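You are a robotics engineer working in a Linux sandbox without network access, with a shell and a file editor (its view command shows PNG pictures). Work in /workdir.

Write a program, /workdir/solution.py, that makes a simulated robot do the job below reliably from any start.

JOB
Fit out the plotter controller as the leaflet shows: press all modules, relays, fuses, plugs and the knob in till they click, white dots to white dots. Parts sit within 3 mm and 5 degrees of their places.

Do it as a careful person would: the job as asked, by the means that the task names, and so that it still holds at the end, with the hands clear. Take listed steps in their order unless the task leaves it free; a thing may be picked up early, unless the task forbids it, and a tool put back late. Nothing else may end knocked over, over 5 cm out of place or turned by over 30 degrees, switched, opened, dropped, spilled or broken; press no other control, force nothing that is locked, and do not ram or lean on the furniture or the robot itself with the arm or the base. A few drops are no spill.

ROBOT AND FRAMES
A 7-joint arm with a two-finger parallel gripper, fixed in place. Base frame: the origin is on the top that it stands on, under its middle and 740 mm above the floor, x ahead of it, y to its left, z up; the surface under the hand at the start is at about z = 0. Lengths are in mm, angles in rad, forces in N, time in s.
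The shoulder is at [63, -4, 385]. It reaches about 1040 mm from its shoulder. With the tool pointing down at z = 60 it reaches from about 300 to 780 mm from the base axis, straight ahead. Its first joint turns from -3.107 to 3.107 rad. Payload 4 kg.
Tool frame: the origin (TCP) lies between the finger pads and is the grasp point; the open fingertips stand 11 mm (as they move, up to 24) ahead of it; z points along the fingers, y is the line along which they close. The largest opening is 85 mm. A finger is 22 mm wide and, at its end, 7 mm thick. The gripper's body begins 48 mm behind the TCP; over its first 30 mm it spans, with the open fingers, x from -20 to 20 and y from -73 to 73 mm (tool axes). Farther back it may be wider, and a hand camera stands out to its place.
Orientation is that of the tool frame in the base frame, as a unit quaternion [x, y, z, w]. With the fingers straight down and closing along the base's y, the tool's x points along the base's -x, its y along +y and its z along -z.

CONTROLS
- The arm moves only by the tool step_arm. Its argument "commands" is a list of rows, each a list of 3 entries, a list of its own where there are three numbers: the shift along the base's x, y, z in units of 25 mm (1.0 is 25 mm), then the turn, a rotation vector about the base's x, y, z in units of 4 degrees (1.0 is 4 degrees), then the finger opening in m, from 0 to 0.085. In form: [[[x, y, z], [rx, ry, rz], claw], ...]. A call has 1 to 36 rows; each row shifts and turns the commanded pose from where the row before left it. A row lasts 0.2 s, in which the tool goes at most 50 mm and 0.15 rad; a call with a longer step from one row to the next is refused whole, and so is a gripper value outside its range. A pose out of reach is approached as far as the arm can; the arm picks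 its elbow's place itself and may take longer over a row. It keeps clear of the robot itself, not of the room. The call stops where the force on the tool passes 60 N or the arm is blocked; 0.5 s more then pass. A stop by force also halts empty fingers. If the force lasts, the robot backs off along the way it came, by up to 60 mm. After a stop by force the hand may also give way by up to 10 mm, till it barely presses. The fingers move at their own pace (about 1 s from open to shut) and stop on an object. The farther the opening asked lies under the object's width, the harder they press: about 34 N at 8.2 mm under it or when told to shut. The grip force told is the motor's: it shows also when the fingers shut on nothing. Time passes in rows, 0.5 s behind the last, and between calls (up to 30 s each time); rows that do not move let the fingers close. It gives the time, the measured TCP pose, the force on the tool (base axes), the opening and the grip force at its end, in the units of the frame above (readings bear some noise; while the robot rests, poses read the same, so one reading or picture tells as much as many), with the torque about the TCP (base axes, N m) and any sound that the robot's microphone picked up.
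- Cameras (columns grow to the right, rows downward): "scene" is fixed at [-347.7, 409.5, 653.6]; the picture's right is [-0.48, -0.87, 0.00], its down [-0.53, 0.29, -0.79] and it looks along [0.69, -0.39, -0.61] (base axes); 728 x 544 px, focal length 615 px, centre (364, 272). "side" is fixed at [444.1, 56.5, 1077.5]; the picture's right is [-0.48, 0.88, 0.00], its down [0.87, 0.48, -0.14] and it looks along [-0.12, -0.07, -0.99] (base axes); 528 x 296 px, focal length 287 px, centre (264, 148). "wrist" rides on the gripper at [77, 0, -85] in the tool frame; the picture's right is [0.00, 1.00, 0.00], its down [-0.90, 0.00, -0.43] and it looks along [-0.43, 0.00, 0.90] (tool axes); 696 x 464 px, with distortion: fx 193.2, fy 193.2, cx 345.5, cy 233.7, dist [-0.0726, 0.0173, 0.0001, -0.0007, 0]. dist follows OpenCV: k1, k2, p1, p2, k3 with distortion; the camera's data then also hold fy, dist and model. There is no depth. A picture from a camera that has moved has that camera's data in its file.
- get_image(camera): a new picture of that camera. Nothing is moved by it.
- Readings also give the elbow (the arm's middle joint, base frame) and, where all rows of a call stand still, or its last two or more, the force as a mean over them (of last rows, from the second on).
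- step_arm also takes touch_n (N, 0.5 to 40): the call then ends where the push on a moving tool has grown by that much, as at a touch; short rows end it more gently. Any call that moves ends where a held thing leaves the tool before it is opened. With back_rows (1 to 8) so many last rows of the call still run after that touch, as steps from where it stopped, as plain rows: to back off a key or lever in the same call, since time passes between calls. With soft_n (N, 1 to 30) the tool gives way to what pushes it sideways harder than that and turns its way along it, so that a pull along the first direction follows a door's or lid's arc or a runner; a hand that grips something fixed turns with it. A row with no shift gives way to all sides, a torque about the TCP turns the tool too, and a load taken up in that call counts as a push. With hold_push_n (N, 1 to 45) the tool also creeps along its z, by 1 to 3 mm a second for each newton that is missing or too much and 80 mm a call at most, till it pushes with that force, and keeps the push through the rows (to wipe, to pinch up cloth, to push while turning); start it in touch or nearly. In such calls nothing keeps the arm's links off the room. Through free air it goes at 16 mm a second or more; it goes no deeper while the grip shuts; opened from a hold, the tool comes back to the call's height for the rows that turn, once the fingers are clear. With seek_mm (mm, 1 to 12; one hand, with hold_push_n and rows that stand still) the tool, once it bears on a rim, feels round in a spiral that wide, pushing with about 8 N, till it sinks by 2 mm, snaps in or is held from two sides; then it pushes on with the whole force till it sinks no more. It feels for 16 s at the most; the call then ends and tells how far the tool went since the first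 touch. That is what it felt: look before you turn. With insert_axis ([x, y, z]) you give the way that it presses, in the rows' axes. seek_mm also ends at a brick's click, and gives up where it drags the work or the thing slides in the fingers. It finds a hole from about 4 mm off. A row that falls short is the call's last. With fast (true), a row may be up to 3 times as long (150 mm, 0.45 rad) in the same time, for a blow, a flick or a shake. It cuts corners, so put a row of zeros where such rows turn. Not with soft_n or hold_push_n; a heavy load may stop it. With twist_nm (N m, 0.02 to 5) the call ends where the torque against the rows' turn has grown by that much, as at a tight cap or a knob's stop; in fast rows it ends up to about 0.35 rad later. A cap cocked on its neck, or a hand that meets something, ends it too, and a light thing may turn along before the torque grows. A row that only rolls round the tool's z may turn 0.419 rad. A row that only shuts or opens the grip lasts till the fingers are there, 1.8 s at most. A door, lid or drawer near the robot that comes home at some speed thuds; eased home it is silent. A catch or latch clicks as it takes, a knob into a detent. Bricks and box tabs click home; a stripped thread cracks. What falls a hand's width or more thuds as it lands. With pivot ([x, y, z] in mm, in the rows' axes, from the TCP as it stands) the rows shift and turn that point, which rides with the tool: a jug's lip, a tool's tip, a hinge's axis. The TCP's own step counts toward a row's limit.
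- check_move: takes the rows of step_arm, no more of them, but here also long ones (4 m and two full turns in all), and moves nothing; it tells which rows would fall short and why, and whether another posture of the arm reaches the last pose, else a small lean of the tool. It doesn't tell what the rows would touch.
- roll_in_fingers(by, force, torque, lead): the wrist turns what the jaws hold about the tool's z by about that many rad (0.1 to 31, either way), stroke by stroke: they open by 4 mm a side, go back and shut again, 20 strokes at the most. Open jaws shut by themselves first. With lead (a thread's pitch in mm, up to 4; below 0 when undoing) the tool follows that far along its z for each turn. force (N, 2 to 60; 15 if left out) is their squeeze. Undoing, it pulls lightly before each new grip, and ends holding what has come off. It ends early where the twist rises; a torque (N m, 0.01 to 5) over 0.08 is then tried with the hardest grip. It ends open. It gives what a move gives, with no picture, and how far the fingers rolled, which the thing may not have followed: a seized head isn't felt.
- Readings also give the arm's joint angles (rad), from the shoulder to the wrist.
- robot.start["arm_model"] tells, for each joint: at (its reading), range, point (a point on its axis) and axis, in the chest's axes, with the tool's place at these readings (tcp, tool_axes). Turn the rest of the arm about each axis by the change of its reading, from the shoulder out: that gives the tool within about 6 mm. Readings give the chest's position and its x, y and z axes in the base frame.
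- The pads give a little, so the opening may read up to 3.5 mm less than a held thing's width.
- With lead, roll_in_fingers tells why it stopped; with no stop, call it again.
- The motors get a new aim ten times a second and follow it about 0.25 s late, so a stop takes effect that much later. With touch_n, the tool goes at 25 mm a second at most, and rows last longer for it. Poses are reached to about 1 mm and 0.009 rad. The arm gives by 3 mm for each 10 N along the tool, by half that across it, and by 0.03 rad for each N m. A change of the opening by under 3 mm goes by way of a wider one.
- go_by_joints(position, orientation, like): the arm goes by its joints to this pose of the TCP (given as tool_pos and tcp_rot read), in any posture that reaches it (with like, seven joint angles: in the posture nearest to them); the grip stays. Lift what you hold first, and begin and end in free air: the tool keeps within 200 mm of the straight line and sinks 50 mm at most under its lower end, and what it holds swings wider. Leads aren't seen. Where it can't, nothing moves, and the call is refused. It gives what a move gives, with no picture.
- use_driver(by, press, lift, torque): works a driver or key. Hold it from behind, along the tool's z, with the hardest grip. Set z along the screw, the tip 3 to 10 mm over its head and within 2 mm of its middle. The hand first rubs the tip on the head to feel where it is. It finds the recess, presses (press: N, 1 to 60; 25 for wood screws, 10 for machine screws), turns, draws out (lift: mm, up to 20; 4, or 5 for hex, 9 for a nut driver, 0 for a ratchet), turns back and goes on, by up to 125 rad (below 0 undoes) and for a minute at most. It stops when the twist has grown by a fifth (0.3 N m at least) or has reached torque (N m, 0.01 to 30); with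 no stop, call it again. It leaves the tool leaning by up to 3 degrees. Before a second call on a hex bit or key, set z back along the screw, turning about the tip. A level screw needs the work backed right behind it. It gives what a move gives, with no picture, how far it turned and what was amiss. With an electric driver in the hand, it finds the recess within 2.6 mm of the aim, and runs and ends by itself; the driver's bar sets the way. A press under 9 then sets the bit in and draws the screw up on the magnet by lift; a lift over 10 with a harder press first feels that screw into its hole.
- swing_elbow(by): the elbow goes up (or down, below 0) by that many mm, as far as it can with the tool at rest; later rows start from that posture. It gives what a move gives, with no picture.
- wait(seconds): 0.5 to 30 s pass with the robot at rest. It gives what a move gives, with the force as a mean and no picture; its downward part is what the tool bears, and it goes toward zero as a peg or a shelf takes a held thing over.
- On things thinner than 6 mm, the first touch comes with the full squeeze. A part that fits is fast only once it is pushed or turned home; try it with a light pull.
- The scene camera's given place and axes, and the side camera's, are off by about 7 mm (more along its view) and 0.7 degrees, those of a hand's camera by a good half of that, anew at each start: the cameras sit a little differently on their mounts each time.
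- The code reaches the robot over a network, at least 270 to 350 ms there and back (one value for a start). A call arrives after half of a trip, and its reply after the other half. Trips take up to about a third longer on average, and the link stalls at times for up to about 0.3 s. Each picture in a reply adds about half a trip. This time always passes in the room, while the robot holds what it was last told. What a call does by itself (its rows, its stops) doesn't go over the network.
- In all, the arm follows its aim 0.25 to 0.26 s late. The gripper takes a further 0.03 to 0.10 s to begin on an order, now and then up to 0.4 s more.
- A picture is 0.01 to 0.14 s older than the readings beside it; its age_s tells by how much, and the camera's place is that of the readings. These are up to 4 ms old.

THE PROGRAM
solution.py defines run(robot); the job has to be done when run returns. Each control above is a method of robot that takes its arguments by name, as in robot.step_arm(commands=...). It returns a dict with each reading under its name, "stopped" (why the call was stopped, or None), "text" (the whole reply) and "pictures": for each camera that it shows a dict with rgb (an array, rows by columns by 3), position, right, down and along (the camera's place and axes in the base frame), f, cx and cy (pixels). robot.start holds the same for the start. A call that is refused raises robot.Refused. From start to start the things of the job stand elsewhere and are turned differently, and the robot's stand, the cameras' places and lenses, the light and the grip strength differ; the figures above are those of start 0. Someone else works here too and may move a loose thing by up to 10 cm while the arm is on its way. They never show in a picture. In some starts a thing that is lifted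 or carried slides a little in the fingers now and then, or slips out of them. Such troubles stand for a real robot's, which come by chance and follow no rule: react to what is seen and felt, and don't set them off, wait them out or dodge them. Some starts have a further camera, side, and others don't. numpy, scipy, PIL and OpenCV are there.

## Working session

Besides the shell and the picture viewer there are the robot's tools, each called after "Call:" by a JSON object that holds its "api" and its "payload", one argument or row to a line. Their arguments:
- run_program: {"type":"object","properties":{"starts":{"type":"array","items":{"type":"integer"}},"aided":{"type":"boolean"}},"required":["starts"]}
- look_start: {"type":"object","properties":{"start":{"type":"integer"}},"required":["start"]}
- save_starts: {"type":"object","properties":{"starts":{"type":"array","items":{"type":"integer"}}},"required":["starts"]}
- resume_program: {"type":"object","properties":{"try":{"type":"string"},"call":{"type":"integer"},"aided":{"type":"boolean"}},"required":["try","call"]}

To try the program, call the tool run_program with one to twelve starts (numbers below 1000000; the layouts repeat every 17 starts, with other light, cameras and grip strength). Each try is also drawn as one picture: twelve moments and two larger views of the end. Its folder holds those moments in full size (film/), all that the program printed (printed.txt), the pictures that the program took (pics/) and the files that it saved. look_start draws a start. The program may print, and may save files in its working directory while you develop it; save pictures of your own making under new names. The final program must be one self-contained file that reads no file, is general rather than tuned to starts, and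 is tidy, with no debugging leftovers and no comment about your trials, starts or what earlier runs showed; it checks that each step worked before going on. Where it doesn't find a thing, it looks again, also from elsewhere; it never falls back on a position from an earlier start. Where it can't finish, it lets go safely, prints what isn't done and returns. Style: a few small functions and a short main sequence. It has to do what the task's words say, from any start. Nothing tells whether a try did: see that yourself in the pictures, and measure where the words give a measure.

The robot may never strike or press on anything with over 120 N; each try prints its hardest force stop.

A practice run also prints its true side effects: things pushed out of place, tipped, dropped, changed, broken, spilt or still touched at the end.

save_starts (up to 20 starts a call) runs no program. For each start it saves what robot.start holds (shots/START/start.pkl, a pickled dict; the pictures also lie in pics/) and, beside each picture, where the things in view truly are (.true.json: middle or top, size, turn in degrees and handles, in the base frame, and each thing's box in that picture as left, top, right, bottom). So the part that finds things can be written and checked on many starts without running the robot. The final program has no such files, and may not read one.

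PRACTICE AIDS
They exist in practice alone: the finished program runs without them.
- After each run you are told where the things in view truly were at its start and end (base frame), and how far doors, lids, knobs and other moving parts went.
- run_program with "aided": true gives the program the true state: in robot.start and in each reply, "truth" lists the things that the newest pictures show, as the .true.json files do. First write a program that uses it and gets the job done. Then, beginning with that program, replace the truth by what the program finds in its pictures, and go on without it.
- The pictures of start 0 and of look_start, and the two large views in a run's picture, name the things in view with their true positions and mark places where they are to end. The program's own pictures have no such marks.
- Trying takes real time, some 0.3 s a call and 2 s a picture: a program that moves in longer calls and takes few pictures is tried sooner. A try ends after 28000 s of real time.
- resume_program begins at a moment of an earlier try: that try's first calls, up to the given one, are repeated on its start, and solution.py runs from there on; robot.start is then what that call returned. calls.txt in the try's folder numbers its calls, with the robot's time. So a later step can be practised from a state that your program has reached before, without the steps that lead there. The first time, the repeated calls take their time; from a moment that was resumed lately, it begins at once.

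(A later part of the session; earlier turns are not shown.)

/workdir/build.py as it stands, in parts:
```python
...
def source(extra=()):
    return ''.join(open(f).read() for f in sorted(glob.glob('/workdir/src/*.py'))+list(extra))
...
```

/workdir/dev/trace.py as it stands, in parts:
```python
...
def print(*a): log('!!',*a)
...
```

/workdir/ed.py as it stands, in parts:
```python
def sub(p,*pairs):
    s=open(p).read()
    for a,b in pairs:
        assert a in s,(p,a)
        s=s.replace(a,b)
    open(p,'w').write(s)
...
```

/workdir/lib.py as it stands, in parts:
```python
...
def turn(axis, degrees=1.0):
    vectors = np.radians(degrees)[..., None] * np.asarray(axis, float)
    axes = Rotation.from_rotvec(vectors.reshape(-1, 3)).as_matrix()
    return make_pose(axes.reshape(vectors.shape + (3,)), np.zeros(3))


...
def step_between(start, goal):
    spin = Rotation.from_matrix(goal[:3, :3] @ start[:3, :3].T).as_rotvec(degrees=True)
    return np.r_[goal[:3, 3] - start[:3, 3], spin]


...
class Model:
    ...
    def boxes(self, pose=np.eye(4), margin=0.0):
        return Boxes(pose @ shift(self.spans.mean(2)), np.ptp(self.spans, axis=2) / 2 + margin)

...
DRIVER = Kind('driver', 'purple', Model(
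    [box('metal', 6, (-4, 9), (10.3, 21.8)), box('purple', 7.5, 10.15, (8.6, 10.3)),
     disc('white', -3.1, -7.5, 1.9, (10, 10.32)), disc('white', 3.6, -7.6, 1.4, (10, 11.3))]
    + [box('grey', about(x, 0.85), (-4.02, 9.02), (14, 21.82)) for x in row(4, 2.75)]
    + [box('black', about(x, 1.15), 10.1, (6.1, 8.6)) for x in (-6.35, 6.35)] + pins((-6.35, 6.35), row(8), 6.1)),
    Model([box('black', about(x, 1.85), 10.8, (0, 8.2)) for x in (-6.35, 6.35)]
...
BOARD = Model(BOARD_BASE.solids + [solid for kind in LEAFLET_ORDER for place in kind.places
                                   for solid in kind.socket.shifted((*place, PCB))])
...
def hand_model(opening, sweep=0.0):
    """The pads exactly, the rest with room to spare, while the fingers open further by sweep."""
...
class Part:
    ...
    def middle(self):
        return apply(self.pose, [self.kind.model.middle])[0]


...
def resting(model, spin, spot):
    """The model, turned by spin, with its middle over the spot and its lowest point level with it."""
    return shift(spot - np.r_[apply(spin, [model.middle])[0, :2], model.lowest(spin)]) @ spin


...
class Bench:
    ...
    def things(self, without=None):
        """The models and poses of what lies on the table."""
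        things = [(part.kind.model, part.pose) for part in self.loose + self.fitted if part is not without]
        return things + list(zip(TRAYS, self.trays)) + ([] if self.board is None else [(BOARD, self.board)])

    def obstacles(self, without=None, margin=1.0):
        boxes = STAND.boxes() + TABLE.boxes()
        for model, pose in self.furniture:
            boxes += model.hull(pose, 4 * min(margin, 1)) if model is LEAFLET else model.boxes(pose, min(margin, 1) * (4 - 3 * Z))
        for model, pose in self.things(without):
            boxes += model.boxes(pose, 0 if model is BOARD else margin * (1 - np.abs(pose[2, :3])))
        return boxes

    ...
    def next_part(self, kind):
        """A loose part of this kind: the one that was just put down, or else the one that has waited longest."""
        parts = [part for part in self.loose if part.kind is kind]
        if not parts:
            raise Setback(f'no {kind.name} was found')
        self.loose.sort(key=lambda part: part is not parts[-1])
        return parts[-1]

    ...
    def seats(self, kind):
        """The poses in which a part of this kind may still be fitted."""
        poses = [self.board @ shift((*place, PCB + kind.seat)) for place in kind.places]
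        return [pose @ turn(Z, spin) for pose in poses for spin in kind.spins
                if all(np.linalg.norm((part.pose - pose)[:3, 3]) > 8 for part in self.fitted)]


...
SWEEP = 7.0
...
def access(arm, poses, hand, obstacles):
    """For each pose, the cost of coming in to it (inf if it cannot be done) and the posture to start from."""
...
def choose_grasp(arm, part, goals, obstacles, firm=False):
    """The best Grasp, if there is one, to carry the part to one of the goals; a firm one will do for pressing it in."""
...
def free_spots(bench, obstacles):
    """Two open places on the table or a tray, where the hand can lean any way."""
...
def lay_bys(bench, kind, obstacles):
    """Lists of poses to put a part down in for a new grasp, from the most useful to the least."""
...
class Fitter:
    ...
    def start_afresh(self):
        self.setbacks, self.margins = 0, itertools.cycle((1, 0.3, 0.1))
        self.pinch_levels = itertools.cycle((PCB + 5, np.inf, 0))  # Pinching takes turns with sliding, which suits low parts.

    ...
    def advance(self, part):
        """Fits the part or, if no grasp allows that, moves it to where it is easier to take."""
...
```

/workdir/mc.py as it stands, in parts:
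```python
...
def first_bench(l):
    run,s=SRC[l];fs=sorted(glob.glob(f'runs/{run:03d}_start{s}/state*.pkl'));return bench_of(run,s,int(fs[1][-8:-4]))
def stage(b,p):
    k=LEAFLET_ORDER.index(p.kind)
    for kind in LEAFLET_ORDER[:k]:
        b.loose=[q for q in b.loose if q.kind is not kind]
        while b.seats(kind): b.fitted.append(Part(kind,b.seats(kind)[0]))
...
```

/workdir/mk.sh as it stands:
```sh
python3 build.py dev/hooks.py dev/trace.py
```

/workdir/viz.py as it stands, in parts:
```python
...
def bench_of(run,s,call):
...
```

```bash
cd /workdir; wc -l src/*.py; cat src/i_job.py
```

```text
  191 src/a_base.py
  124 src/b_things.py
  252 src/c_arm.py
  133 src/d_see.py
  136 src/e_fit.py
  182 src/f_parts.py
  258 src/g_bench.py
  192 src/h_grasp.py
  217 src/i_job.py
 1685 total


# ---------------------------------------------------------------- handling the parts

class Fitter:
    """Picks parts up, puts them down, slides them and presses them in."""

    def __init__(self, bench):
        self.bench, self.arm = bench, bench.arm
        self.grasp, self.taken_from = None, None
        self.start_afresh()

    def start_afresh(self):
        self.setbacks, self.margins = 0, itertools.cycle((1, 0.3, 0.1))
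        self.pinch_levels = itertools.cycle((PCB + 5, np.inf, 0))  # Pinching takes turns with sliding, which suits low parts.

    def hover(self, tools, hand, obstacles):
        """Takes the hand above the handiest of these poses, and returns its index."""
        costs, postures = access(self.arm, tools, hand.boxes(), obstacles)
        for best in np.argsort(costs)[:min(4, np.isfinite(costs).sum())]:
            with contextlib.suppress(NoWay):
                self.arm.travel(backed_off(tools[best]), postures[best], self.bench.obstacles() + self.bench.unseen)
                return best
        raise NoWay('the place is out of reach')

    def hover_part(self, poses, without=None):
        """The same for poses of the part in its grasp; returns the chosen one."""
        tools = np.reshape(poses, (-1, 4, 4)) @ self.grasp.hold
        return poses[self.hover(tools, hand_model(self.grasp.width, SWEEP), self.bench.obstacles(without))]

    def confirm(self, part, pose, view):
        """Checks in a close view, unless it is hidden, that the part still lies there, and returns its pose put right."""
        if not self.bench.obstacles().above(50).leave_sight(part.middle, view.camera[None, :3, 3])[0]:
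            return pose
        model, view.things = part.kind.model, [thing for thing in view.things if thing[1] is not part.pose]
        patches = [Patch(view, part.middle, model.radius + 8, 0.5)]
        found, _ = refine(model, pose, patches, FLAT[:2], (1.5, 1, 1, 0.7, 0.7, 0.5))
        before, after = (match_of(model, each, patches) for each in (pose, found))
        correction = (found - pose)[:3, 3] * np.clip(4 * (after - before), 0.3, 1)
        if after + outline_match(model, found, patches) < 0.7 - 0.15 * self.setbacks or np.linalg.norm(correction) > 3:
            self.bench.lose(part)
            raise Setback(f'the {part.kind.name} is no longer where it was')
        return shift(correction) @ pose

    def pick_up(self, part, grasp):
        arm, model, self.grasp = self.arm, part.kind.model, grasp
        self.bench.set_fingers(grasp.width + SWEEP + 0.5)
        pose = self.hover_part(part.pose @ turn(Z, part.kind.spins), part)
        arm.glide(backed_off(pose @ grasp.hold, 0.55), touch_n=6)
        pose = self.taken_from = self.confirm(part, pose, self.bench.look())
        self.bench.lose(part)
        arm.settle(pose @ grasp.hold, touch_n=6)
        if np.linalg.norm(step_between(arm.pose, pose @ grasp.hold)[:3]) > 2:
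            raise Setback('the fingers met something')
        arm.set_fingers(0)
        miss = apply(inverse(arm.pose) @ pose, [model.middle]) - apply(inverse(grasp.hold), [model.middle])
        if arm.opening < 2.5:
            raise Setback(f'the fingers missed the {part.kind.name}')
        square = part.sure and -3.5 < arm.opening - grasp.width < 2.2
        arm.held = Part(part.kind, shift(miss[0] * (1, 0, 1)) @ inverse(grasp.hold), float(square))
        arm.glide(shift(6 * Z) @ arm.aim, rest=3)
        if arm.force[2] < -2:
            arm.glide(shift(-6 * Z) @ arm.aim)
            arm.held = None
            raise Setback('the fingers caught something else')
        arm.glide(backed_off(shift(-6 * Z) @ arm.aim))

    def let_go(self):
        """Opens the fingers if they are shut, and lifts them if they are low."""
        arm = self.arm
        arm.held = None
        if arm.asked == 0 and arm.opening > 1:
            arm.set_fingers(arm.opening + SWEEP - 0.5)
        if arm.pose[2, 3] < 130:
            arm.glide(above := backed_off(arm.aim))
            if arm.stopped:
                arm.glide(above)

    def put_down(self, goals):
        arm, part = self.arm, self.arm.held
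        pose = self.hover_part(goals)
        arm.settle(shift(8 * Z) @ pose @ inverse(part.pose), touch_n=6)
        arm.glide(shift(-14 * Z) @ arm.aim, pace=0.8, touch_n=2.5)
        miss = step_between(pose, arm.pose @ part.pose)[:3]
        self.bench.last_seen = pose[:3, 3]
        if part.sure and abs(miss[2]) < 2.5:
            self.bench.loose.append(Part(part.kind, shift(miss * (1, 1, 0)) @ pose))
        self.let_go()

    def slide(self, part):
        """Slides the part toward open space with a fingertip."""
        arm, bench, hand = self.arm, self.bench, hand_model(0)
        self.confirm(part, part.pose, bench.look_at(part.middle, 100, 30))
        obstacles = bench.obstacles(part, next(self.margins))
        nudge = choose_nudge(arm, part, obstacles)
        bench.set_fingers(0)
        start = nudge.starts[self.hover(nudge.starts, hand, obstacles)]
        bench.lose(part)
        arm.settle(shift(6 * Z) @ start, pace=3, touch_n=4)
        arm.glide(shift(-13 * Z) @ arm.aim, pace=0.8, touch_n=2)
        on_top = hand.lowest(start) > nudge.floor + 2.5
        if on_top and hand.lowest(arm.pose) < nudge.floor + 1.2:
            raise Setback(f'the fingertip missed the {part.kind.name}')
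        arm.glide(shift((-1 if on_top else 2) * Z) @ arm.aim)
        arm.glide(shift(nudge.stroke) @ arm.aim, pace=2.5, touch_n=8)
        bench.last_seen = (part.middle + nudge.outcome.middle) / 2
        self.let_go()

    def push_home(self, part, seat):
        """Pushes the held part down into its seat, and feels for the socket if it does not click."""
        arm, stroke, clicks = self.arm, part.kind.socket.high[2] - part.kind.seat + 3, self.arm.clicks
        inward = -0.5 * unit(seat[:3, 3])  # The arm gives outward as it pushes.
        arm.settle(shift(stroke * Z + inward) @ seat @ inverse(part.pose), touch_n=8)
        arm.glide(shift(-(stroke + 9) * Z) @ arm.aim, pace=1.0, touch_n=20)
        if arm.clicks == clicks:
            arm.glide(shift(4 * Z) @ arm.aim)
            arm.send([np.zeros(6)] * 20, hold_push_n=22, seek_mm=4, insert_axis=[0, 0, -1])
            arm.aim = arm.pose
        if arm.clicks == clicks and arm.stopped:
            arm.glide(shift(-9 * Z) @ arm.aim, pace=1.0, touch_n=14)

    def press_in(self):
        arm, bench, part = self.arm, self.bench, self.arm.held
        if not part.sure:
            raise Setback(f'the {part.kind.name} sits askew in the fingers')
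        seat = self.hover_part(bench.seats(part.kind))
        if not bench.check_board(bench.look()):
            seat = self.hover_part(bench.seats(part.kind))
        clicks = arm.clicks
        with contextlib.suppress(Setback):
            self.push_home(part, seat)
        if arm.clicks == clicks:
            raise Setback(f'the {part.kind.name} ' + ('did not click' if arm.held else 'slipped out over its socket'))
        bench.fitted.append(Part(part.kind, seat))
        self.start_afresh()
        self.let_go()

    def put_aside(self):
        """Puts the held part down wherever that can be done; it will be looked at anew."""
        arm, bench = self.arm, self.bench
        arm.held.match = 0
        arm.glide(backed_off(arm.aim))
        as_taken = [resting(arm.held.kind.model, spin, spot) for spot in free_spots(bench, bench.obstacles())
                    for spin in turn(Z, range(0, 360, 30)) @ self.taken_from]
        for goals in [as_taken, *lay_bys(bench, arm.held.kind, bench.obstacles()), [self.taken_from]]:
            with contextlib.suppress(NoWay):
                return self.put_down(goals)
        arm.glide(shift(-arm.pose[2, 3] * Z) @ arm.aim, touch_n=3)
        self.let_go()

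    def recover(self):
        """After a setback: gets the hand empty and clear."""
        for _ in range(4):
            self.bench.last_seen = self.arm.pose[:3, 3]
            with contextlib.suppress(Setback):
                return self.put_aside() if self.arm.held else self.let_go()

    def advance(self, part):
        """Fits the part or, if no grasp allows that, moves it to where it is easier to take."""
        bench, obstacles = self.bench, self.bench.obstacles(part, 1 + self.setbacks % 3)
        if part.sure and (grasp := choose_grasp(self.arm, part, bench.seats(part.kind), obstacles, firm=True)):
            self.pick_up(part, grasp)
            return self.press_in()
        for poses in lay_bys(bench, part.kind, obstacles):
            goals = [pose for pose in poses if np.linalg.norm(step_between(part.pose, pose)) > 40]
            if grasp := choose_grasp(self.arm, part, goals, obstacles):
                self.pick_up(part, grasp)
                return self.put_down(goals)
        pinch = part.middle[2] > next(self.pinch_levels)
        if pinch and (grasp := choose_pinch(self.arm, part, bench.obstacles(part, 0.3), bench.board)):
            self.pick_up(part, grasp)
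            return self.put_aside()
        self.slide(part)

    def fit_all(self, kind):
        """Fills the sockets of this kind, as far as it can."""
        bench = self.bench
        self.start_afresh()
        for _ in range(16 + 6 * len(kind.places)):
            if not bench.seats(kind) or self.setbacks > 9:
                return
            try:
                bench.search(kind, backward=self.setbacks % 4 == 3)
                self.advance(bench.next_part(kind))
            except Setback as setback:
                print(setback)
                self.setbacks += 1
                self.recover()


def survey(bench):
    """Finds the workplace and the parts; tells whether it could."""
    for _ in range(3):
        try:
            bench.explore()
            bench.search_table(*HUES, 'black')
            return True
        except Setback as setback:
            print(setback)
    return False


def report(fitted):
    print(f'{len(fitted)} parts clicked home.')
    for kind in LEAFLET_ORDER:
        if lacking := len(kind.places) - sum(part.kind is kind for part in fitted):
            print(f'Not fitted: {lacking} x {kind.name}')


def run(robot):
    bench = Bench(Arm(robot))
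    if survey(bench):
        fitter = Fitter(bench)
        for kind in LEAFLET_ORDER * 2:  # A second round takes up whatever is left over.
            fitter.fit_all(kind)
    bench.arm.glide(shift(60 * Z) @ bench.arm.aim, touch_n=6)
    report(bench.fitted)
```

```bash
cd /workdir; cat src/h_grasp.py; cat mc.py; cat mc2.py
```

```text
# ---------------------------------------------------------------- choosing a grasp

SWEEP = 7.0
STEEPEST = 76


@dataclass
class Grasp:
    """The tool's pose in the part's frame, and the part's width between the pads."""
    hold: np.ndarray
    width: float


@dataclass
class Nudge:
    """Poses of the shut hand with its tip on the part or behind it, and the shift that slides it along its floor."""
    starts: np.ndarray
    stroke: np.ndarray
    floor: float
    outcome: Part


def lean_of(rise):
    """By how much the tool leans from pointing straight down, for the upward part of its z."""
    return np.degrees(np.arccos(np.clip(-rise, -1, 1)))


@functools.cache
def holds(kind):
    """All ways to hold a part, by its first solid, further handles or its ends: tool poses, widths, pad areas, costs."""
    found, body = [], kind.model.solids[0]
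    handles = [(spans, axis) for _, spans, round_about in (body, *kind.more_handles) for axis in range(1 + (round_about < 0))]
    handles += [(np.r_[body[1][:2], [(0, kind.model.high[2])]], 2)] * ((0, 0) in kind.rests)
    half_turn, pitch, side, depth = grid((0, 180), np.arange(-180, 180, 7.5), range(-12, 13, 2), np.arange(-14, 9, 0.7)).T
    for spans, axis in handles:
        middle, size, across = spans.mean(1), np.ptp(spans, axis=1), turn((Z, 0 * Y, X)[axis], 90)
        tips = shift(middle) @ across @ turn(Z, half_turn) @ turn(Y, 180 + pitch) @ shift(np.c_[side, 0 * side, depth])
        face = apply(inverse(tips), middle + size * np.insert(grid(row(12, 1 / 12), row(12, 1 / 12)), axis, 0, 1))
        area = (np.clip(11.5 - np.abs(face[..., 0]), 0, 1) * np.clip(0.5 - face[..., 2], 0, 1)).mean(1) * size.prod() / size[axis]
        poses, good = tips @ shift(-tip_reach(size[axis]) * Z), area > 20
        proud = [solid for solid in kind.model.solids if np.abs(solid[1][axis] - middle[axis]).max() > size[axis] / 2 + 0.6]
        if proud:
            good[good] = Model(proud).boxes().gaps(Model(hand_model(size[axis]).solids[:2]).boxes(), poses[good], 1) >= 1
        costs = 12 / np.sqrt(area + 1) + np.abs(side) / 20 + (axis == 2)
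        found.append([each[good] for each in (poses, np.full(len(area), size[axis]), area, costs)])
    return [np.concatenate(each) for each in zip(*found)]


def backed_off(poses, share=1.0):
    """The poses that the hand comes in from: above, or back along the fingers where the robot's plate overhangs."""
    covered = STAND.boxes().distances(poses[..., :3, 3] * (1, 1, 0) + 80 * Z).min(-1) < 35
    return shift(share * np.where(covered[..., None], -60 * poses[..., :3, 2], 45 * Z)) @ poses


def access(arm, poses, hand, obstacles):
    """For each pose, the cost of coming in to it (inf if it cannot be done) and the posture to start from."""
    costs, postures = np.full(len(poses), np.inf), np.zeros((len(poses), 7))
    span, gaps = np.linalg.norm(wrist_of(poses), axis=1), np.full(len(poses), 4.0)
    rows = np.flatnonzero((lean_of(poses[:, 2, 2]) < STEEPEST) & (span > 250) & (span < UPPER_ARM + FOREARM))
    for share in (0, 0.27, 1):
        gaps[rows] = np.minimum(gaps[rows], obstacles.gaps(hand, backed_off(poses[rows], share), 4))
        rows = rows[gaps[rows] > 0.8]
    paths = np.stack([backed_off(poses[rows]), poses[rows]], 1)
    strains, postures[rows] = arm.kinematics.postures(paths, obstacles, arm.joints)
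    costs[rows] = 0.4 * strains + 0.5 / gaps[rows] + lean_of(poses[rows, 2, 2]) / 50
    return costs, postures


def choose_grasp(arm, part, goals, obstacles, firm=False):
    """The best Grasp, if there is one, to carry the part to one of the goals; a firm one will do for pressing it in."""
    poses, widths, areas, costs = holds(part.kind)
    ends = part.pose @ turn(Z, part.kind.spins), np.reshape(goals, (-1, 4, 4))
    first, last = (lean_of(choices[:, 2, :3] @ poses[:, :3, 2].T).min(0, initial=180) for choices in ends)
    usable = (first < STEEPEST) & ((last < 32) & (areas > 35) if firm else last < STEEPEST)
    bounds = np.where(usable, costs + (first + last) / 50 + 0.6, np.inf)
    best, least = None, np.inf
    for some, width in itertools.product(np.array_split(np.argsort(bounds), 60 * np.arange(1, 30) ** 2), np.unique(widths)):
        rows = some[(widths[some] == width) & (bounds[some] < least)]
        totals = costs[rows]
        for choices in ends:
            if len(rows):
                extra, _ = access(arm, (choices @ poses[rows, None]).reshape(-1, 4, 4), hand_model(width, SWEEP).boxes(), obstacles)
                totals = totals + extra.reshape(len(rows), -1).min(1)
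                rows, totals = rows[totals < least], totals[totals < least]
        if len(rows):
            best, least = Grasp(poses[rows[totals.argmin()]], width), totals.min()
    return best


def choose_pinch(arm, part, obstacles, board):
    """A Grasp across the part's corners, if there is one, for where there is no room at its faces. The part turns in it."""
    frames = make_pose(board[:3, :3], part.middle) @ turn(Z, range(0, 360, 15))
    spans = apply(inverse(frames) @ part.pose, np.concatenate([grid(*solid) for solid in part.kind.model.spans]))[..., 1]
    widths, best, least = np.ptp(spans, axis=1), None, np.inf
    rises = np.array([-0.55, 0, 0.3]) * (part.middle[2] - part.kind.model.lowest(part.pose))
    side, rise, pitch = grid(range(-7, 8), rises, range(-30, 31, 15)).T
    for frame, start, width in zip(frames, spans.min(1), widths):
        tips = frame @ shift(np.c_[side, 0 * side + start + width / 2, rise]) @ turn(Y, pitch) @ POINTING_DOWN
        tools, hand = tips @ shift(-tip_reach(widths.min()) * Z), hand_model(widths.min(), width - widths.min() + SWEEP)
        costs = access(arm, tools, hand.boxes(), obstacles)[0] + (np.abs(side) + rise + width) / 15
        if costs.min() < least:
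            best, least = Grasp(inverse(part.pose) @ tools[costs.argmin()], width), costs.min()
    return best


def openness(points, obstacles):
    """How easily the hand gets at things that lie at these points, which are all on one level."""
    near, tall = (obstacles.above(level).distances(points).min(1) for level in (points[0, 2] + 1, 50))
    strain = np.abs(np.hypot(*(points - SHOULDER)[:, :2].T) - 480)
    return np.minimum(near, 60) + np.minimum(tall, 200) / 5 - strain / 6 - 2 * np.maximum(strain - 260, 0)


def free_spots(bench, obstacles):
    """Two open places on the table or a tray, where the hand can lean any way."""
    areas = [apply(bench.frame, grid(range(60, 1000, 15), range(-460, 0, 15), [0]))]
    areas += [apply(tray, grid(range(-85, 86, 15), range(-90, 91, 15), [TRAY_TOP])) for tray in bench.trays]
    points = np.concatenate(areas)
    scores = np.concatenate([openness(area, obstacles) for area in areas]) - np.linalg.norm(points - bench.arm.pose[:3, 3], axis=1) / 40
    best = points[scores.argmax()]
    return [best, points[(scores - 100 * (np.linalg.norm(points - best, axis=1) < 150)).argmax()]]


def lay_bys(bench, kind, obstacles):
    """Lists of poses to put a part down in for a new grasp, from the most useful to the least."""
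    model, places = kind.model, free_spots(bench, obstacles)
    sides = [rest for rest in kind.rests if 80 < abs(sum(rest)) < 100]
    if (0, 0) in kind.rests:
        yield ways_to_lie(model, [(0, 0)], places, 30)
        lean, lying = 52.5, np.array(ways_to_lie(model, sides, places, 30))
    else:
        # A fuse cannot stand on its blades. Flat on top of a fitted driver, it can be taken with the whole of the pads.
        sides = sides[:1]
        tops = [apply(part.pose, [(0, 2.5, 21.8)])[0] for part in bench.fitted if part.kind is DRIVER] or places
        lean, lying = 67.5, np.array(ways_to_lie(model, sides, tops, 15)) @ shift(-2.7 * Z)
    tools = (shift(apply(lying, [model.spans[0].mean(1)])[:, 0] + 5 * Z) @ turn(Z, heading(lying[:, :3, 2]))
             @ turn(Y, lean) @ POINTING_DOWN @ shift(-22 * Z))
    yield lying[np.isfinite(access(bench.arm, tools, hand_model(np.ptp(model.spans[0, 0]), SWEEP).boxes(), obstacles)[0])]
    yield ways_to_lie(model, sides, places, 30)
    yield ways_to_lie(model, [(180, 0)], places, 30)


def ways_out(part, foot, obstacles):
    """Shifts by which the part can slide along its floor, those that lead furthest into the open first."""
    longest = 39 if foot[2] == TRAY_TOP else 150  # A tray comes along if the part catches on one of its nests.
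    floor = obstacles.poses[obstacles.distances(foot - Z).argmin()]
    shifts = np.arange(0, longest + 1, 3)[:, None, None] * turn(Z, heading(floor[:3, 0]) + np.arange(0, 360, 5))[:, :3, 0]
    good = obstacles.distances(foot - Z + shifts + 6 * unit(shifts)).min(2) < 0
    for level in (foot[2] + 1, foot[2] + 12):
        gaps = obstacles.above(level).gaps(part.kind.model.boxes(part.pose), shift(shifts.reshape(-1, 3)), 1.5)
        good &= gaps.reshape(good.shape) > gaps[0] - 0.3
    shifts = shifts[2:][np.logical_and.accumulate(good[2:])]
    if len(shifts):
        shifts = shifts[np.argsort(-openness(foot + shifts, obstacles) + np.random.uniform(0, 3, len(shifts)))]
    return shifts[np.sort(np.unique(shifts // 20, return_index=True, axis=0)[1])]


def nudges(arm, part, obstacles):
    """The Nudges that the arm can make. Mostly, a flat part is first tried from above and a tall one from behind."""
    model, hand, pads = part.kind.model, hand_model(0).boxes(), Model(hand_model(0).solids[:2]).hull()
    solids, lifts = model.boxes(part.pose), shift(np.arange(1.5, 48, 2)[:, None] * Z)
    low, high = heights(solids.poses, solids.halves)
    foot = np.r_[part.middle[:2], min((0, TRAY_TOP, PCB), key=lambda level: abs(low.min() - level))]
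    yaw, pitch, roll = grid(range(0, 360, 10), range(-60, 61, 10), range(-60, 61, 10)).T
    spins = turn(Z, yaw) @ turn(Y, pitch) @ turn(X, roll) @ POINTING_DOWN
    tools = shift(foot) @ spins @ shift(np.sign(spins[:, 2, :3].round(3)) * (11, 7, tip_reach(0)))
    costs, _ = access(arm, shift((high.max() - foot[2]) * Z) @ tools, hand, obstacles)
    tools = tools[np.argsort(costs)[:min(80, np.isfinite(costs).sum())]]
    backs = np.roll([model.radius / 4, model.radius + 10], (high.max() - foot[2] > 11) + (np.random.random() < 0.2))
    for back in (*backs, -model.radius / 3):
        for way in ways_out(part, foot, obstacles):
            starts = lifts[:, None] @ shift(-back * unit(way)) @ tools
            clear = solids.gaps(pads, starts.reshape(-1, 4, 4), 1).reshape(starts.shape[:2]) > 0
            starts, stroke = starts[clear.argmax(0), np.arange(len(tools))], way + back / 4 * unit(way)
            for moved in shift(np.linspace(0, stroke, 2 + int(np.linalg.norm(stroke) / 20))):
                starts = starts[np.isfinite(access(arm, moved @ starts, hand, obstacles)[0])]
            if len(starts):
                yield Nudge(starts, stroke, foot[2], Part(part.kind, shift(way) @ part.pose))


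def choose_nudge(arm, part, obstacles):
    """A Nudge after which the part can be grasped, or else the one that leads furthest into the open."""
    others = []
    for nudge in nudges(arm, part, obstacles):
        if choose_grasp(arm, nudge.outcome, [nudge.outcome.pose], obstacles):
            return nudge
        others.append(nudge)
    if not others:
        raise NoWay(f'no way to get at the {part.kind.name}')
    ends = np.array([(*nudge.outcome.middle[:2], nudge.floor) for nudge in others])
    return others[np.argmax(openness(ends, obstacles) + np.linspace(10, 0, len(others)))]
"""Monte Carlo: a part moved by someone; can the planner get at it?"""
from viz import *
SRC={0:(19,34),1:(16,1),2:(19,19),3:(19,20),4:(19,38),5:(19,22),6:(19,23),7:(16,7),8:(19,8),9:(14,9),10:(19,27),11:(19,28),12:(19,12),13:(16,13),14:(19,14),15:(16,15),16:(19,16)}
def first_bench(l):
    run,s=SRC[l];fs=sorted(glob.glob(f'runs/{run:03d}_start{s}/state*.pkl'));return bench_of(run,s,int(fs[1][-8:-4]))
def stage(b,p):
    k=LEAFLET_ORDER.index(p.kind)
    for kind in LEAFLET_ORDER[:k]:
        b.loose=[q for q in b.loose if q.kind is not kind]
        while b.seats(kind): b.fitted.append(Part(kind,b.seats(kind)[0]))
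def solve(b,p,rng,n=7):
    out=[];sb=0
    for i in range(n):
        ob=b.obstacles(p)
        if choose_grasp(b.arm,p,b.seats(p.kind),ob,True): return True,out+['fit']
        for goals in lay_bys(b,p.kind,ob):
            if choose_grasp(b.arm,p,goals,ob): return True,out+['move']
        try: nd=choose_nudge(b.arm,p,b.obstacles(p,.3**sb))
        except NoWay:
            sb+=1;out.append('NOWAY')
            if sb>2: return False,out
            continue
        out.append(tuple(nd.stroke[:2].round().astype(int).tolist()));p.pose=nd.outcome.pose
    return False,out
def case(seed):
    rng=np.random.default_rng(seed);np.random.seed(seed);l=seed%17;b=first_bench(l)
    p=b.loose[rng.integers(len(b.loose))];ob=b.obstacles(p,0)
    for _ in range(100):
        a=rng.uniform(0,6.283);q=p.middle*(1,1,0)+rng.uniform(40,100)*np.array([np.cos(a),np.sin(a),0])
        f=apply(inverse(b.frame),[q])[0]
        if f[1]<-530: continue
        for z in (0,TRAY_TOP):
            P=resting(p.kind.model,make_pose(p.pose[:3,:3],0*X),q+z*Z)
            if ob.above(z+.5).gaps(p.kind.model.hull(),P[None],3)[0]>2 and ob.distances(q+(z-1)*Z).min()<0:
                p.pose=P;stage(b,p);return b,p,rng
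    return None,None,None
if __name__=='__main__':
  for seed in eval(sys.argv[1]):
    b,p,rng=case(seed)
    if b is None: continue
    m=p.middle;t=time.time();ok,o=solve(b,p,rng)
    print('ok ' if ok else 'BAD',seed,seed%17,p.kind.name,m.round(),apply(inverse(b.frame),[m])[0,:2].round(),o,round(time.time()-t),flush=True)
"""dropped part in any rest at a random place: does the chain end in a fit?"""
from mc import *
def chain(b,p):
    out=[];mg=itertools.cycle((1,.3,.1))
    for i in range(8):
        ob=b.obstacles(p)
        if choose_grasp(b.arm,p,b.seats(p.kind),ob,True): return True,out
        for j,goals in enumerate(lay_bys(b,p.kind,ob)):
            goals=[pose for pose in goals if np.linalg.norm(step_between(p.pose, pose)) > 40]
            if g:=choose_grasp(b.arm,p,goals,ob):
                c,_=access(b.arm,np.array(goals)@g.hold,hand_model(g.width,SWEEP).boxes(),ob);p.pose=goals[c.argmin()]
                out.append(f'{j}:w{g.width:.0f}{p.pose[2,:3].round().astype(int)}');break
        else:
            try: nd=choose_nudge(b.arm,p,b.obstacles(p,next(mg)));out.append('nudge');p.pose=nd.outcome.pose
            except NoWay:
                out.append('NOWAY')
                if out[-3:]==['NOWAY']*3: break
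    return False,out
for seed in eval(sys.argv[1]):
    rng=np.random.default_rng(seed);np.random.seed(seed);b=first_bench(seed%17);p=b.loose[rng.integers(len(b.loose))];stage(b,p);ob=b.obstacles(p,0)
    rest=p.kind.rests[rng.integers(len(p.kind.rests))]
    for _ in range(200):
        q=(p.middle+rng.uniform()*(b.board[:3,3]-p.middle)+rng.normal(size=3)*30)*(1,1,0);z=rng.choice([0,TRAY_TOP,PCB])
        P=resting(p.kind.model,turn(Z,rng.uniform(0,360))@turn(X,rest[0])@turn(Y,rest[1]),q+z*Z)
        if ob.above(z+.5).gaps(p.kind.model.boxes(),P[None],3)[0]>0 and ob.distances(q+(z-1)*Z).min()<0: break
    p.pose=P;m=p.middle;t=time.time();ok,o=chain(b,p)
    print('ok ' if ok else 'BAD',seed,p.kind.name,rest,m.round(),*o,round(time.time()-t),flush=True)
```

```bash
cd /workdir; grep -n "def obstacles" -A28 src/g_bench.py; grep -n "def advance" -A16 tmp/final_026.py; for s in 2047 2052; do echo == $s; tail -30 runs/028_start$s/printed.txt | cut -c1-200; ls runs/028_start$s/*.pkl | tail -3; done
```

```text
18:    def obstacles(self, without=None, margin=1.0):
19-        boxes = STAND.boxes() + TABLE.boxes()
20-        for model, pose in self.furniture:
21-            boxes += model.hull(pose, 4 * min(margin, 1)) if model is LEAFLET else model.boxes(pose, min(margin, 1) * (4 - 3 * Z))
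22-        for model, pose in self.things(without):
23-            boxes += model.boxes(pose, 0 if model is BOARD else margin * (1 - np.abs(pose[2, :3])))
24-        return boxes
25-
26-    def look(self):
27-        view = self.arm.look()
28-        view.things += self.things()
29-        view.mask(STAND, np.eye(4))
30-        return view
31-
32-    def look_at(self, target, distance, slant, earlier=()):
33-        """A view of the target from about that far and that slant, and from another side than the earlier views."""
34-        arm, solid = self.arm, self.obstacles()
35-        obstacles = solid + self.unseen
36-        yaw, tilt, bearing, zenith, stretch = grid(range(0, 360, 20), (-35, -20, 0, 20), (-90, -40, 0, 40, 90, 180),
37-                                                   (10, 25, 40, 55), (1, 1.25, 1.6, 2.1, 3)).T
38-        toward = (turn(Z, yaw + bearing) @ turn(Y, -zenith))[:, :3, 2]
39-        axes = (turn(Z, yaw) @ turn(Y, tilt) @ POINTING_DOWN)[:, :3, :3]
40-        eyes = target + distance * stretch[:, None] * toward
41-        poses = make_pose(axes, eyes - axes @ arm.mount[:3, 3])
42-        right, down, along = np.einsum('ni,nij->jn', -toward, axes @ arm.mount[:3, :3])
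43-        costs = 4 * np.log(stretch) + np.abs(zenith - slant) / 25 + np.abs(bearing) / 200
44-        for view in earlier:
45-            costs += 4 * np.exp(-(np.linalg.norm(toward - unit(view.camera[:3, 3] - target), axis=1) * 45 / slant) ** 2)
46-        rows = np.flatnonzero((np.abs(right) < 0.7 * along) & (down > -0.75 * along) & (down < 0.02 * along))
1596:    def advance(self, part):
1597-        """Fits the part or, if no grasp allows that, moves it to where it is easier to take."""
1598-        bench, obstacles = self.bench, self.bench.obstacles(part, 1 + self.setbacks % 3)
1599-        if part.sure and (grasp := choose_grasp(self.arm, part, bench.seats(part.kind), obstacles, firm=True)):
1600-            self.pick_up(part, grasp)
1601-            return self.press_in()
1602-        for poses in lay_bys(bench, part.kind, obstacles):
1603-            goals = [pose for pose in poses if np.linalg.norm(step_between(part.pose, pose)) > 40]
1604-            if grasp := choose_grasp(self.arm, part, goals, obstacles):
1605-                self.pick_up(part, grasp)
1606-                return self.put_down(goals)
1607-        self.slide(part)
1608-
1609-    def fit_all(self, kind):
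1610-        """Fills the sockets of this kind, as far as it can."""
1611-        bench = self.bench
1612-        self.start_afresh()
== 2047
Traceback (most recent call last):
  File "solution.py", line 1788, in run
    raise RuntimeError('end of partial test')
RuntimeError: end of partial test
runs/028_start2047/state0925.pkl
runs/028_start2047/state0958.pkl
runs/028_start2047/state1002.pkl
== 2052
Traceback (most recent call last):
  File "solution.py", line 1788, in run
    raise RuntimeError('end of partial test')
RuntimeError: end of partial test
runs/028_start2052/state1173.pkl
runs/028_start2052/state1178.pkl
runs/028_start2052/state1187.pkl
```

```bash
cd /workdir; sed -n 1,18p src/g_bench.py; export OMP_NUM_THREADS=1 OPENBLAS_NUM_THREADS=1
cat > t21.py <<'E'
from mc import *
for l in range(17):
    b=first_bench(l);p=[q for q in b.loose if 'fuse' in q.kind.name][0];stage(b,p)
    print(l,[len(next(lay_bys(b,p.kind,b.obstacles(p,m)))) for m in (1,2,3)],flush=True)
E
python3 -c "import build;open('lib.py','w').write(build.source())"; timeout 200 python3 t21.py
```

```text
# ---------------------------------------------------------------- the bench and what is on it

class Bench:
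    """What is known about the workplace, and the ways to look at it. Its frame starts at the bin and at the leaflet."""

    def __init__(self, arm):
        self.arm, self.loose, self.fitted, self.trays = arm, [], [], []
        self.furniture, self.board, self.frame = [], None, None
        self.board_views, self.last_seen, self.unseen = [], arm.pose[:3, 3], None

    def things(self, without=None):
        """The models and poses of what lies on the table."""
        things = [(part.kind.model, part.pose) for part in self.loose + self.fitted if part is not without]
        return things + list(zip(TRAYS, self.trays)) + ([] if self.board is None else [(BOARD, self.board)])

    def obstacles(self, without=None, margin=1.0):
0 [6, 6, 0]
1 [7, 7, 0]
2 [6, 6, 0]
3 [6, 6, 0]
4 [10, 0, 0]
5 [7, 7, 0]
6 [6, 6, 0]
7 [11, 2, 0]
8 [7, 7, 0]
9 [7, 7, 0]
10 [6, 6, 0]
11 [16, 0, 0]
12 [7, 0, 0]
13 [7, 7, 0]
14 [6, 6, 0]
15 [8, 8, 0]
16 [6, 6, 0]
```

```bash
cd /workdir; export OMP_NUM_THREADS=1 OPENBLAS_NUM_THREADS=1
python3 - <<'E'
from ed import *
sub('src/g_bench.py',("""        for model, pose in self.things(without):
            boxes += model.boxes(pose, 0 if model is BOARD else margin * (1 - np.abs(pose[2, :3])))
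""","""        for model, pose in self.things(without):
            leeway = min(margin, 1) if any(part.pose is pose for part in self.fitted) else margin
            boxes += model.boxes(pose, 0 if model is BOARD else leeway * (1 - np.abs(pose[2, :3])))
"""))
sub('src/i_job.py',("""    def advance(self, part):
""","""    def advance(self, part, margin):
"""),("self.bench.obstacles(part, 1 + self.setbacks % 3)","self.bench.obstacles(part, margin)"),
("""        bench = self.bench
        self.start_afresh()
        for _ in""","""        bench, margin = self.bench, 1
        self.start_afresh()
        for _ in"""),
("""                self.advance(bench.next_part(kind))
""","""                self.advance(bench.next_part(kind), margin)
                margin = 1
"""),
("""                self.setbacks += 1
""","""                self.setbacks += 1
                margin = 1 + self.setbacks % 3  # Another margin leads to another grasp.
"""))
E
python3 -c "import build;open('lib.py','w').write(build.source())"
cat > t22.py <<'E'
from mc import *
def chain(b,p,m):
    out=[]
    for i in range(6):
        ob=b.obstacles(p,m)
        if choose_grasp(b.arm,p,b.seats(p.kind),ob,True): return True,out
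        for j,goals in enumerate(lay_bys(b,p.kind,ob)):
            goals=[pose for pose in goals if np.linalg.norm(step_between(p.pose, pose)) > 40]
            if g:=choose_grasp(b.arm,p,goals,ob):
                c,_=access(b.arm,np.array(goals)@g.hold,hand_model(g.width,SWEEP).boxes(),b.obstacles(p));p.pose=goals[c.argmin()]
                out.append(f'{j}:w{g.width:.0f}{p.pose[2,:3].round().astype(int)}');break
        else: return False,out+['stuck']
        m=1
    return False,out
for l in eval(sys.argv[1]):
  for rest,m in (((180,0),3),((0,90),2),((90,0),3)):
    rng=np.random.default_rng(l);b=first_bench(l);p=[q for q in b.loose if 'fuse' in q.kind.name][0];stage(b,p)
    q=free_spots(b,b.obstacles(p))[l%2]
    p.pose=resting(p.kind.model,turn(Z,rng.uniform(0,360))@turn(X,rest[0])@turn(Y,rest[1]),q)
    t=time.time();print(l,rest,*chain(b,p,m),round(time.time()-t),flush=True)
E
(timeout 240 python3 t22.py "range(0,17,2)" > tmp/a.txt &  timeout 240 python3 t22.py "[7,1,3,5,9,11,13,15]" > tmp/b.txt; wait); cat tmp/a.txt tmp/b.txt
```

```text
0 (180, 0) True ['0:w19[0 1 0]'] 3
0 (0, 90) True [] 0
0 (90, 0) True ['0:w19[0 1 0]'] 0
2 (180, 0) True ['0:w19[0 1 0]'] 1
2 (0, 90) True ['2:w5[ 0  0 -1]', '0:w19[0 1 0]'] 5
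2 (90, 0) True ['0:w19[0 1 0]'] 1
4 (180, 0) True ['0:w19[0 1 0]'] 1
4 (0, 90) True ['2:w5[ 0  0 -1]', '0:w19[0 1 0]'] 4
4 (90, 0) True ['0:w19[0 1 0]'] 0
6 (180, 0) True ['0:w19[0 1 0]'] 1
6 (0, 90) True [] 0
6 (90, 0) True ['0:w19[0 1 0]'] 0
8 (180, 0) True ['0:w19[0 1 0]'] 1
8 (0, 90) True ['2:w5[ 0  0 -1]', '0:w19[0 1 0]'] 3
8 (90, 0) True ['0:w19[0 1 0]'] 0
10 (180, 0) True ['0:w19[0 1 0]'] 1
10 (0, 90) True ['2:w5[ 0  0 -1]', '0:w19[0 1 0]'] 3
10 (90, 0) True ['0:w19[0 1 0]'] 0
12 (180, 0) True ['0:w19[0 1 0]'] 1
12 (0, 90) True [] 0
12 (90, 0) True ['0:w19[0 1 0]'] 0
14 (180, 0) True ['0:w19[0 1 0]'] 1
14 (0, 90) True ['2:w5[ 0  0 -1]', '0:w19[0 1 0]'] 5
14 (90, 0) True ['0:w19[0 1 0]'] 0
16 (180, 0) True ['0:w19[0 1 0]'] 1
16 (0, 90) True [] 0
16 (90, 0) True ['0:w19[0 1 0]'] 0
7 (180, 0) True ['0:w19[0 1 0]'] 3
7 (0, 90) True [] 0
7 (90, 0) True ['0:w19[0 1 0]'] 0
1 (180, 0) True ['0:w19[0 1 0]'] 1
1 (0, 90) True ['2:w5[ 0  0 -1]', '0:w19[0 1 0]'] 3
1 (90, 0) True ['0:w19[0 1 0]'] 0
3 (180, 0) True ['0:w19[0 1 0]'] 2
3 (0, 90) True [] 0
3 (90, 0) True ['0:w19[0 1 0]'] 1
5 (180, 0) True ['0:w19[0 1 0]'] 1
5 (0, 90) True [] 0
5 (90, 0) True ['0:w19[0 1 0]'] 0
9 (180, 0) True ['0:w19[0 1 0]'] 1
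9 (0, 90) True ['2:w5[ 0  0 -1]', '0:w19[0 1 0]'] 5
9 (90, 0) True ['0:w19[0 1 0]'] 0
11 (180, 0) True ['0:w19[0 1 0]'] 1
11 (0, 90) True ['2:w5[ 0  0 -1]', '0:w19[0 1 0]'] 4
11 (90, 0) True ['0:w19[0 1 0]'] 0
13 (180, 0) True ['0:w19[0 1 0]'] 1
13 (0, 90) True [] 0
13 (90, 0) True ['0:w19[0 1 0]'] 0
15 (180, 0) True ['0:w19[0 1 0]'] 1
15 (0, 90) True [] 0
15 (90, 0) True ['0:w19[0 1 0]'] 0
```

```bash
cd /workdir; export OMP_NUM_THREADS=1 OPENBLAS_NUM_THREADS=1
cat > t23.py <<'E'
import sys; sys.argv=['x','[]']
from t22 import *
for s,c in ((2047,1002),(2047,958),(2047,925),(2052,1187),(2052,1173)):
    b=bench_of(28,s,c)
    for p in b.loose:
        if 'fuse' in p.kind.name and p.pose[2,2]<.9:
            print(s,c,p.kind.name,p.middle.round(),p.pose[2,:3].round(),p.sure,[f.kind.name for f in b.fitted if f.kind is DRIVER].__len__(),chain(b,p,3))
E
timeout 200 python3 t23.py; timeout 100 python3 t21.py | tr '\n' ' '; cat mt.sh
```

```text
2047 1002 red fuse [399. 134.  23.] [ 0. -1.  0.] True 4 (False, ['stuck'])
2047 1002 yellow fuse [ 29. 481.   9.] [ 0.  0. -1.] True 4 (True, ['0:w19[0 1 0]'])
2047 958 red fuse [408. 128.  22.] [0. 1. 0.] True 4 (False, ['stuck'])
2047 958 yellow fuse [ 29. 481.   9.] [ 0.  0. -1.] True 4 (True, ['0:w19[0 1 0]'])
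2047 925 yellow fuse [ 29. 481.   9.] [ 0.  0. -1.] True 4 (True, ['0:w19[0 1 0]'])
2052 1187 yellow fuse [678.  10.   2.] [0. 1. 0.] True 4 (True, ['0:w19[0 1 0]'])
2052 1173 yellow fuse [678.  10.   2.] [0. 1. 0.] True 4 (True, ['0:w19[0 1 0]'])
0 [6, 6, 6] 1 [7, 7, 7] 2 [6, 6, 6] 3 [6, 6, 6] 4 [10, 10, 10] 5 [7, 7, 7] 6 [6, 6, 6] 7 [11, 11, 11] 8 [7, 7, 7] 9 [7, 7, 7] 10 [6, 6, 6] 11 [16, 16, 16] 12 [7, 7, 7] 13 [7, 7, 7] 14 [6, 6, 6] 15 [8, 8, 8] 16 [6, 6, 6] # usage: sh mt.sh START...   (mock test, two at a time)
export OMP_NUM_THREADS=1 OPENBLAS_NUM_THREADS=1; sh mk.sh
echo "$@" | xargs -n1 -P2 sh -c 'timeout 560 python3 mock.py $0 2>&1 | tail -7; echo "start $0 fitted $(grep -c "^++" tmp/mock$0/log.txt)"; grep "^!!" tmp/mock$0/log.txt | uniq -c | head -12'
```

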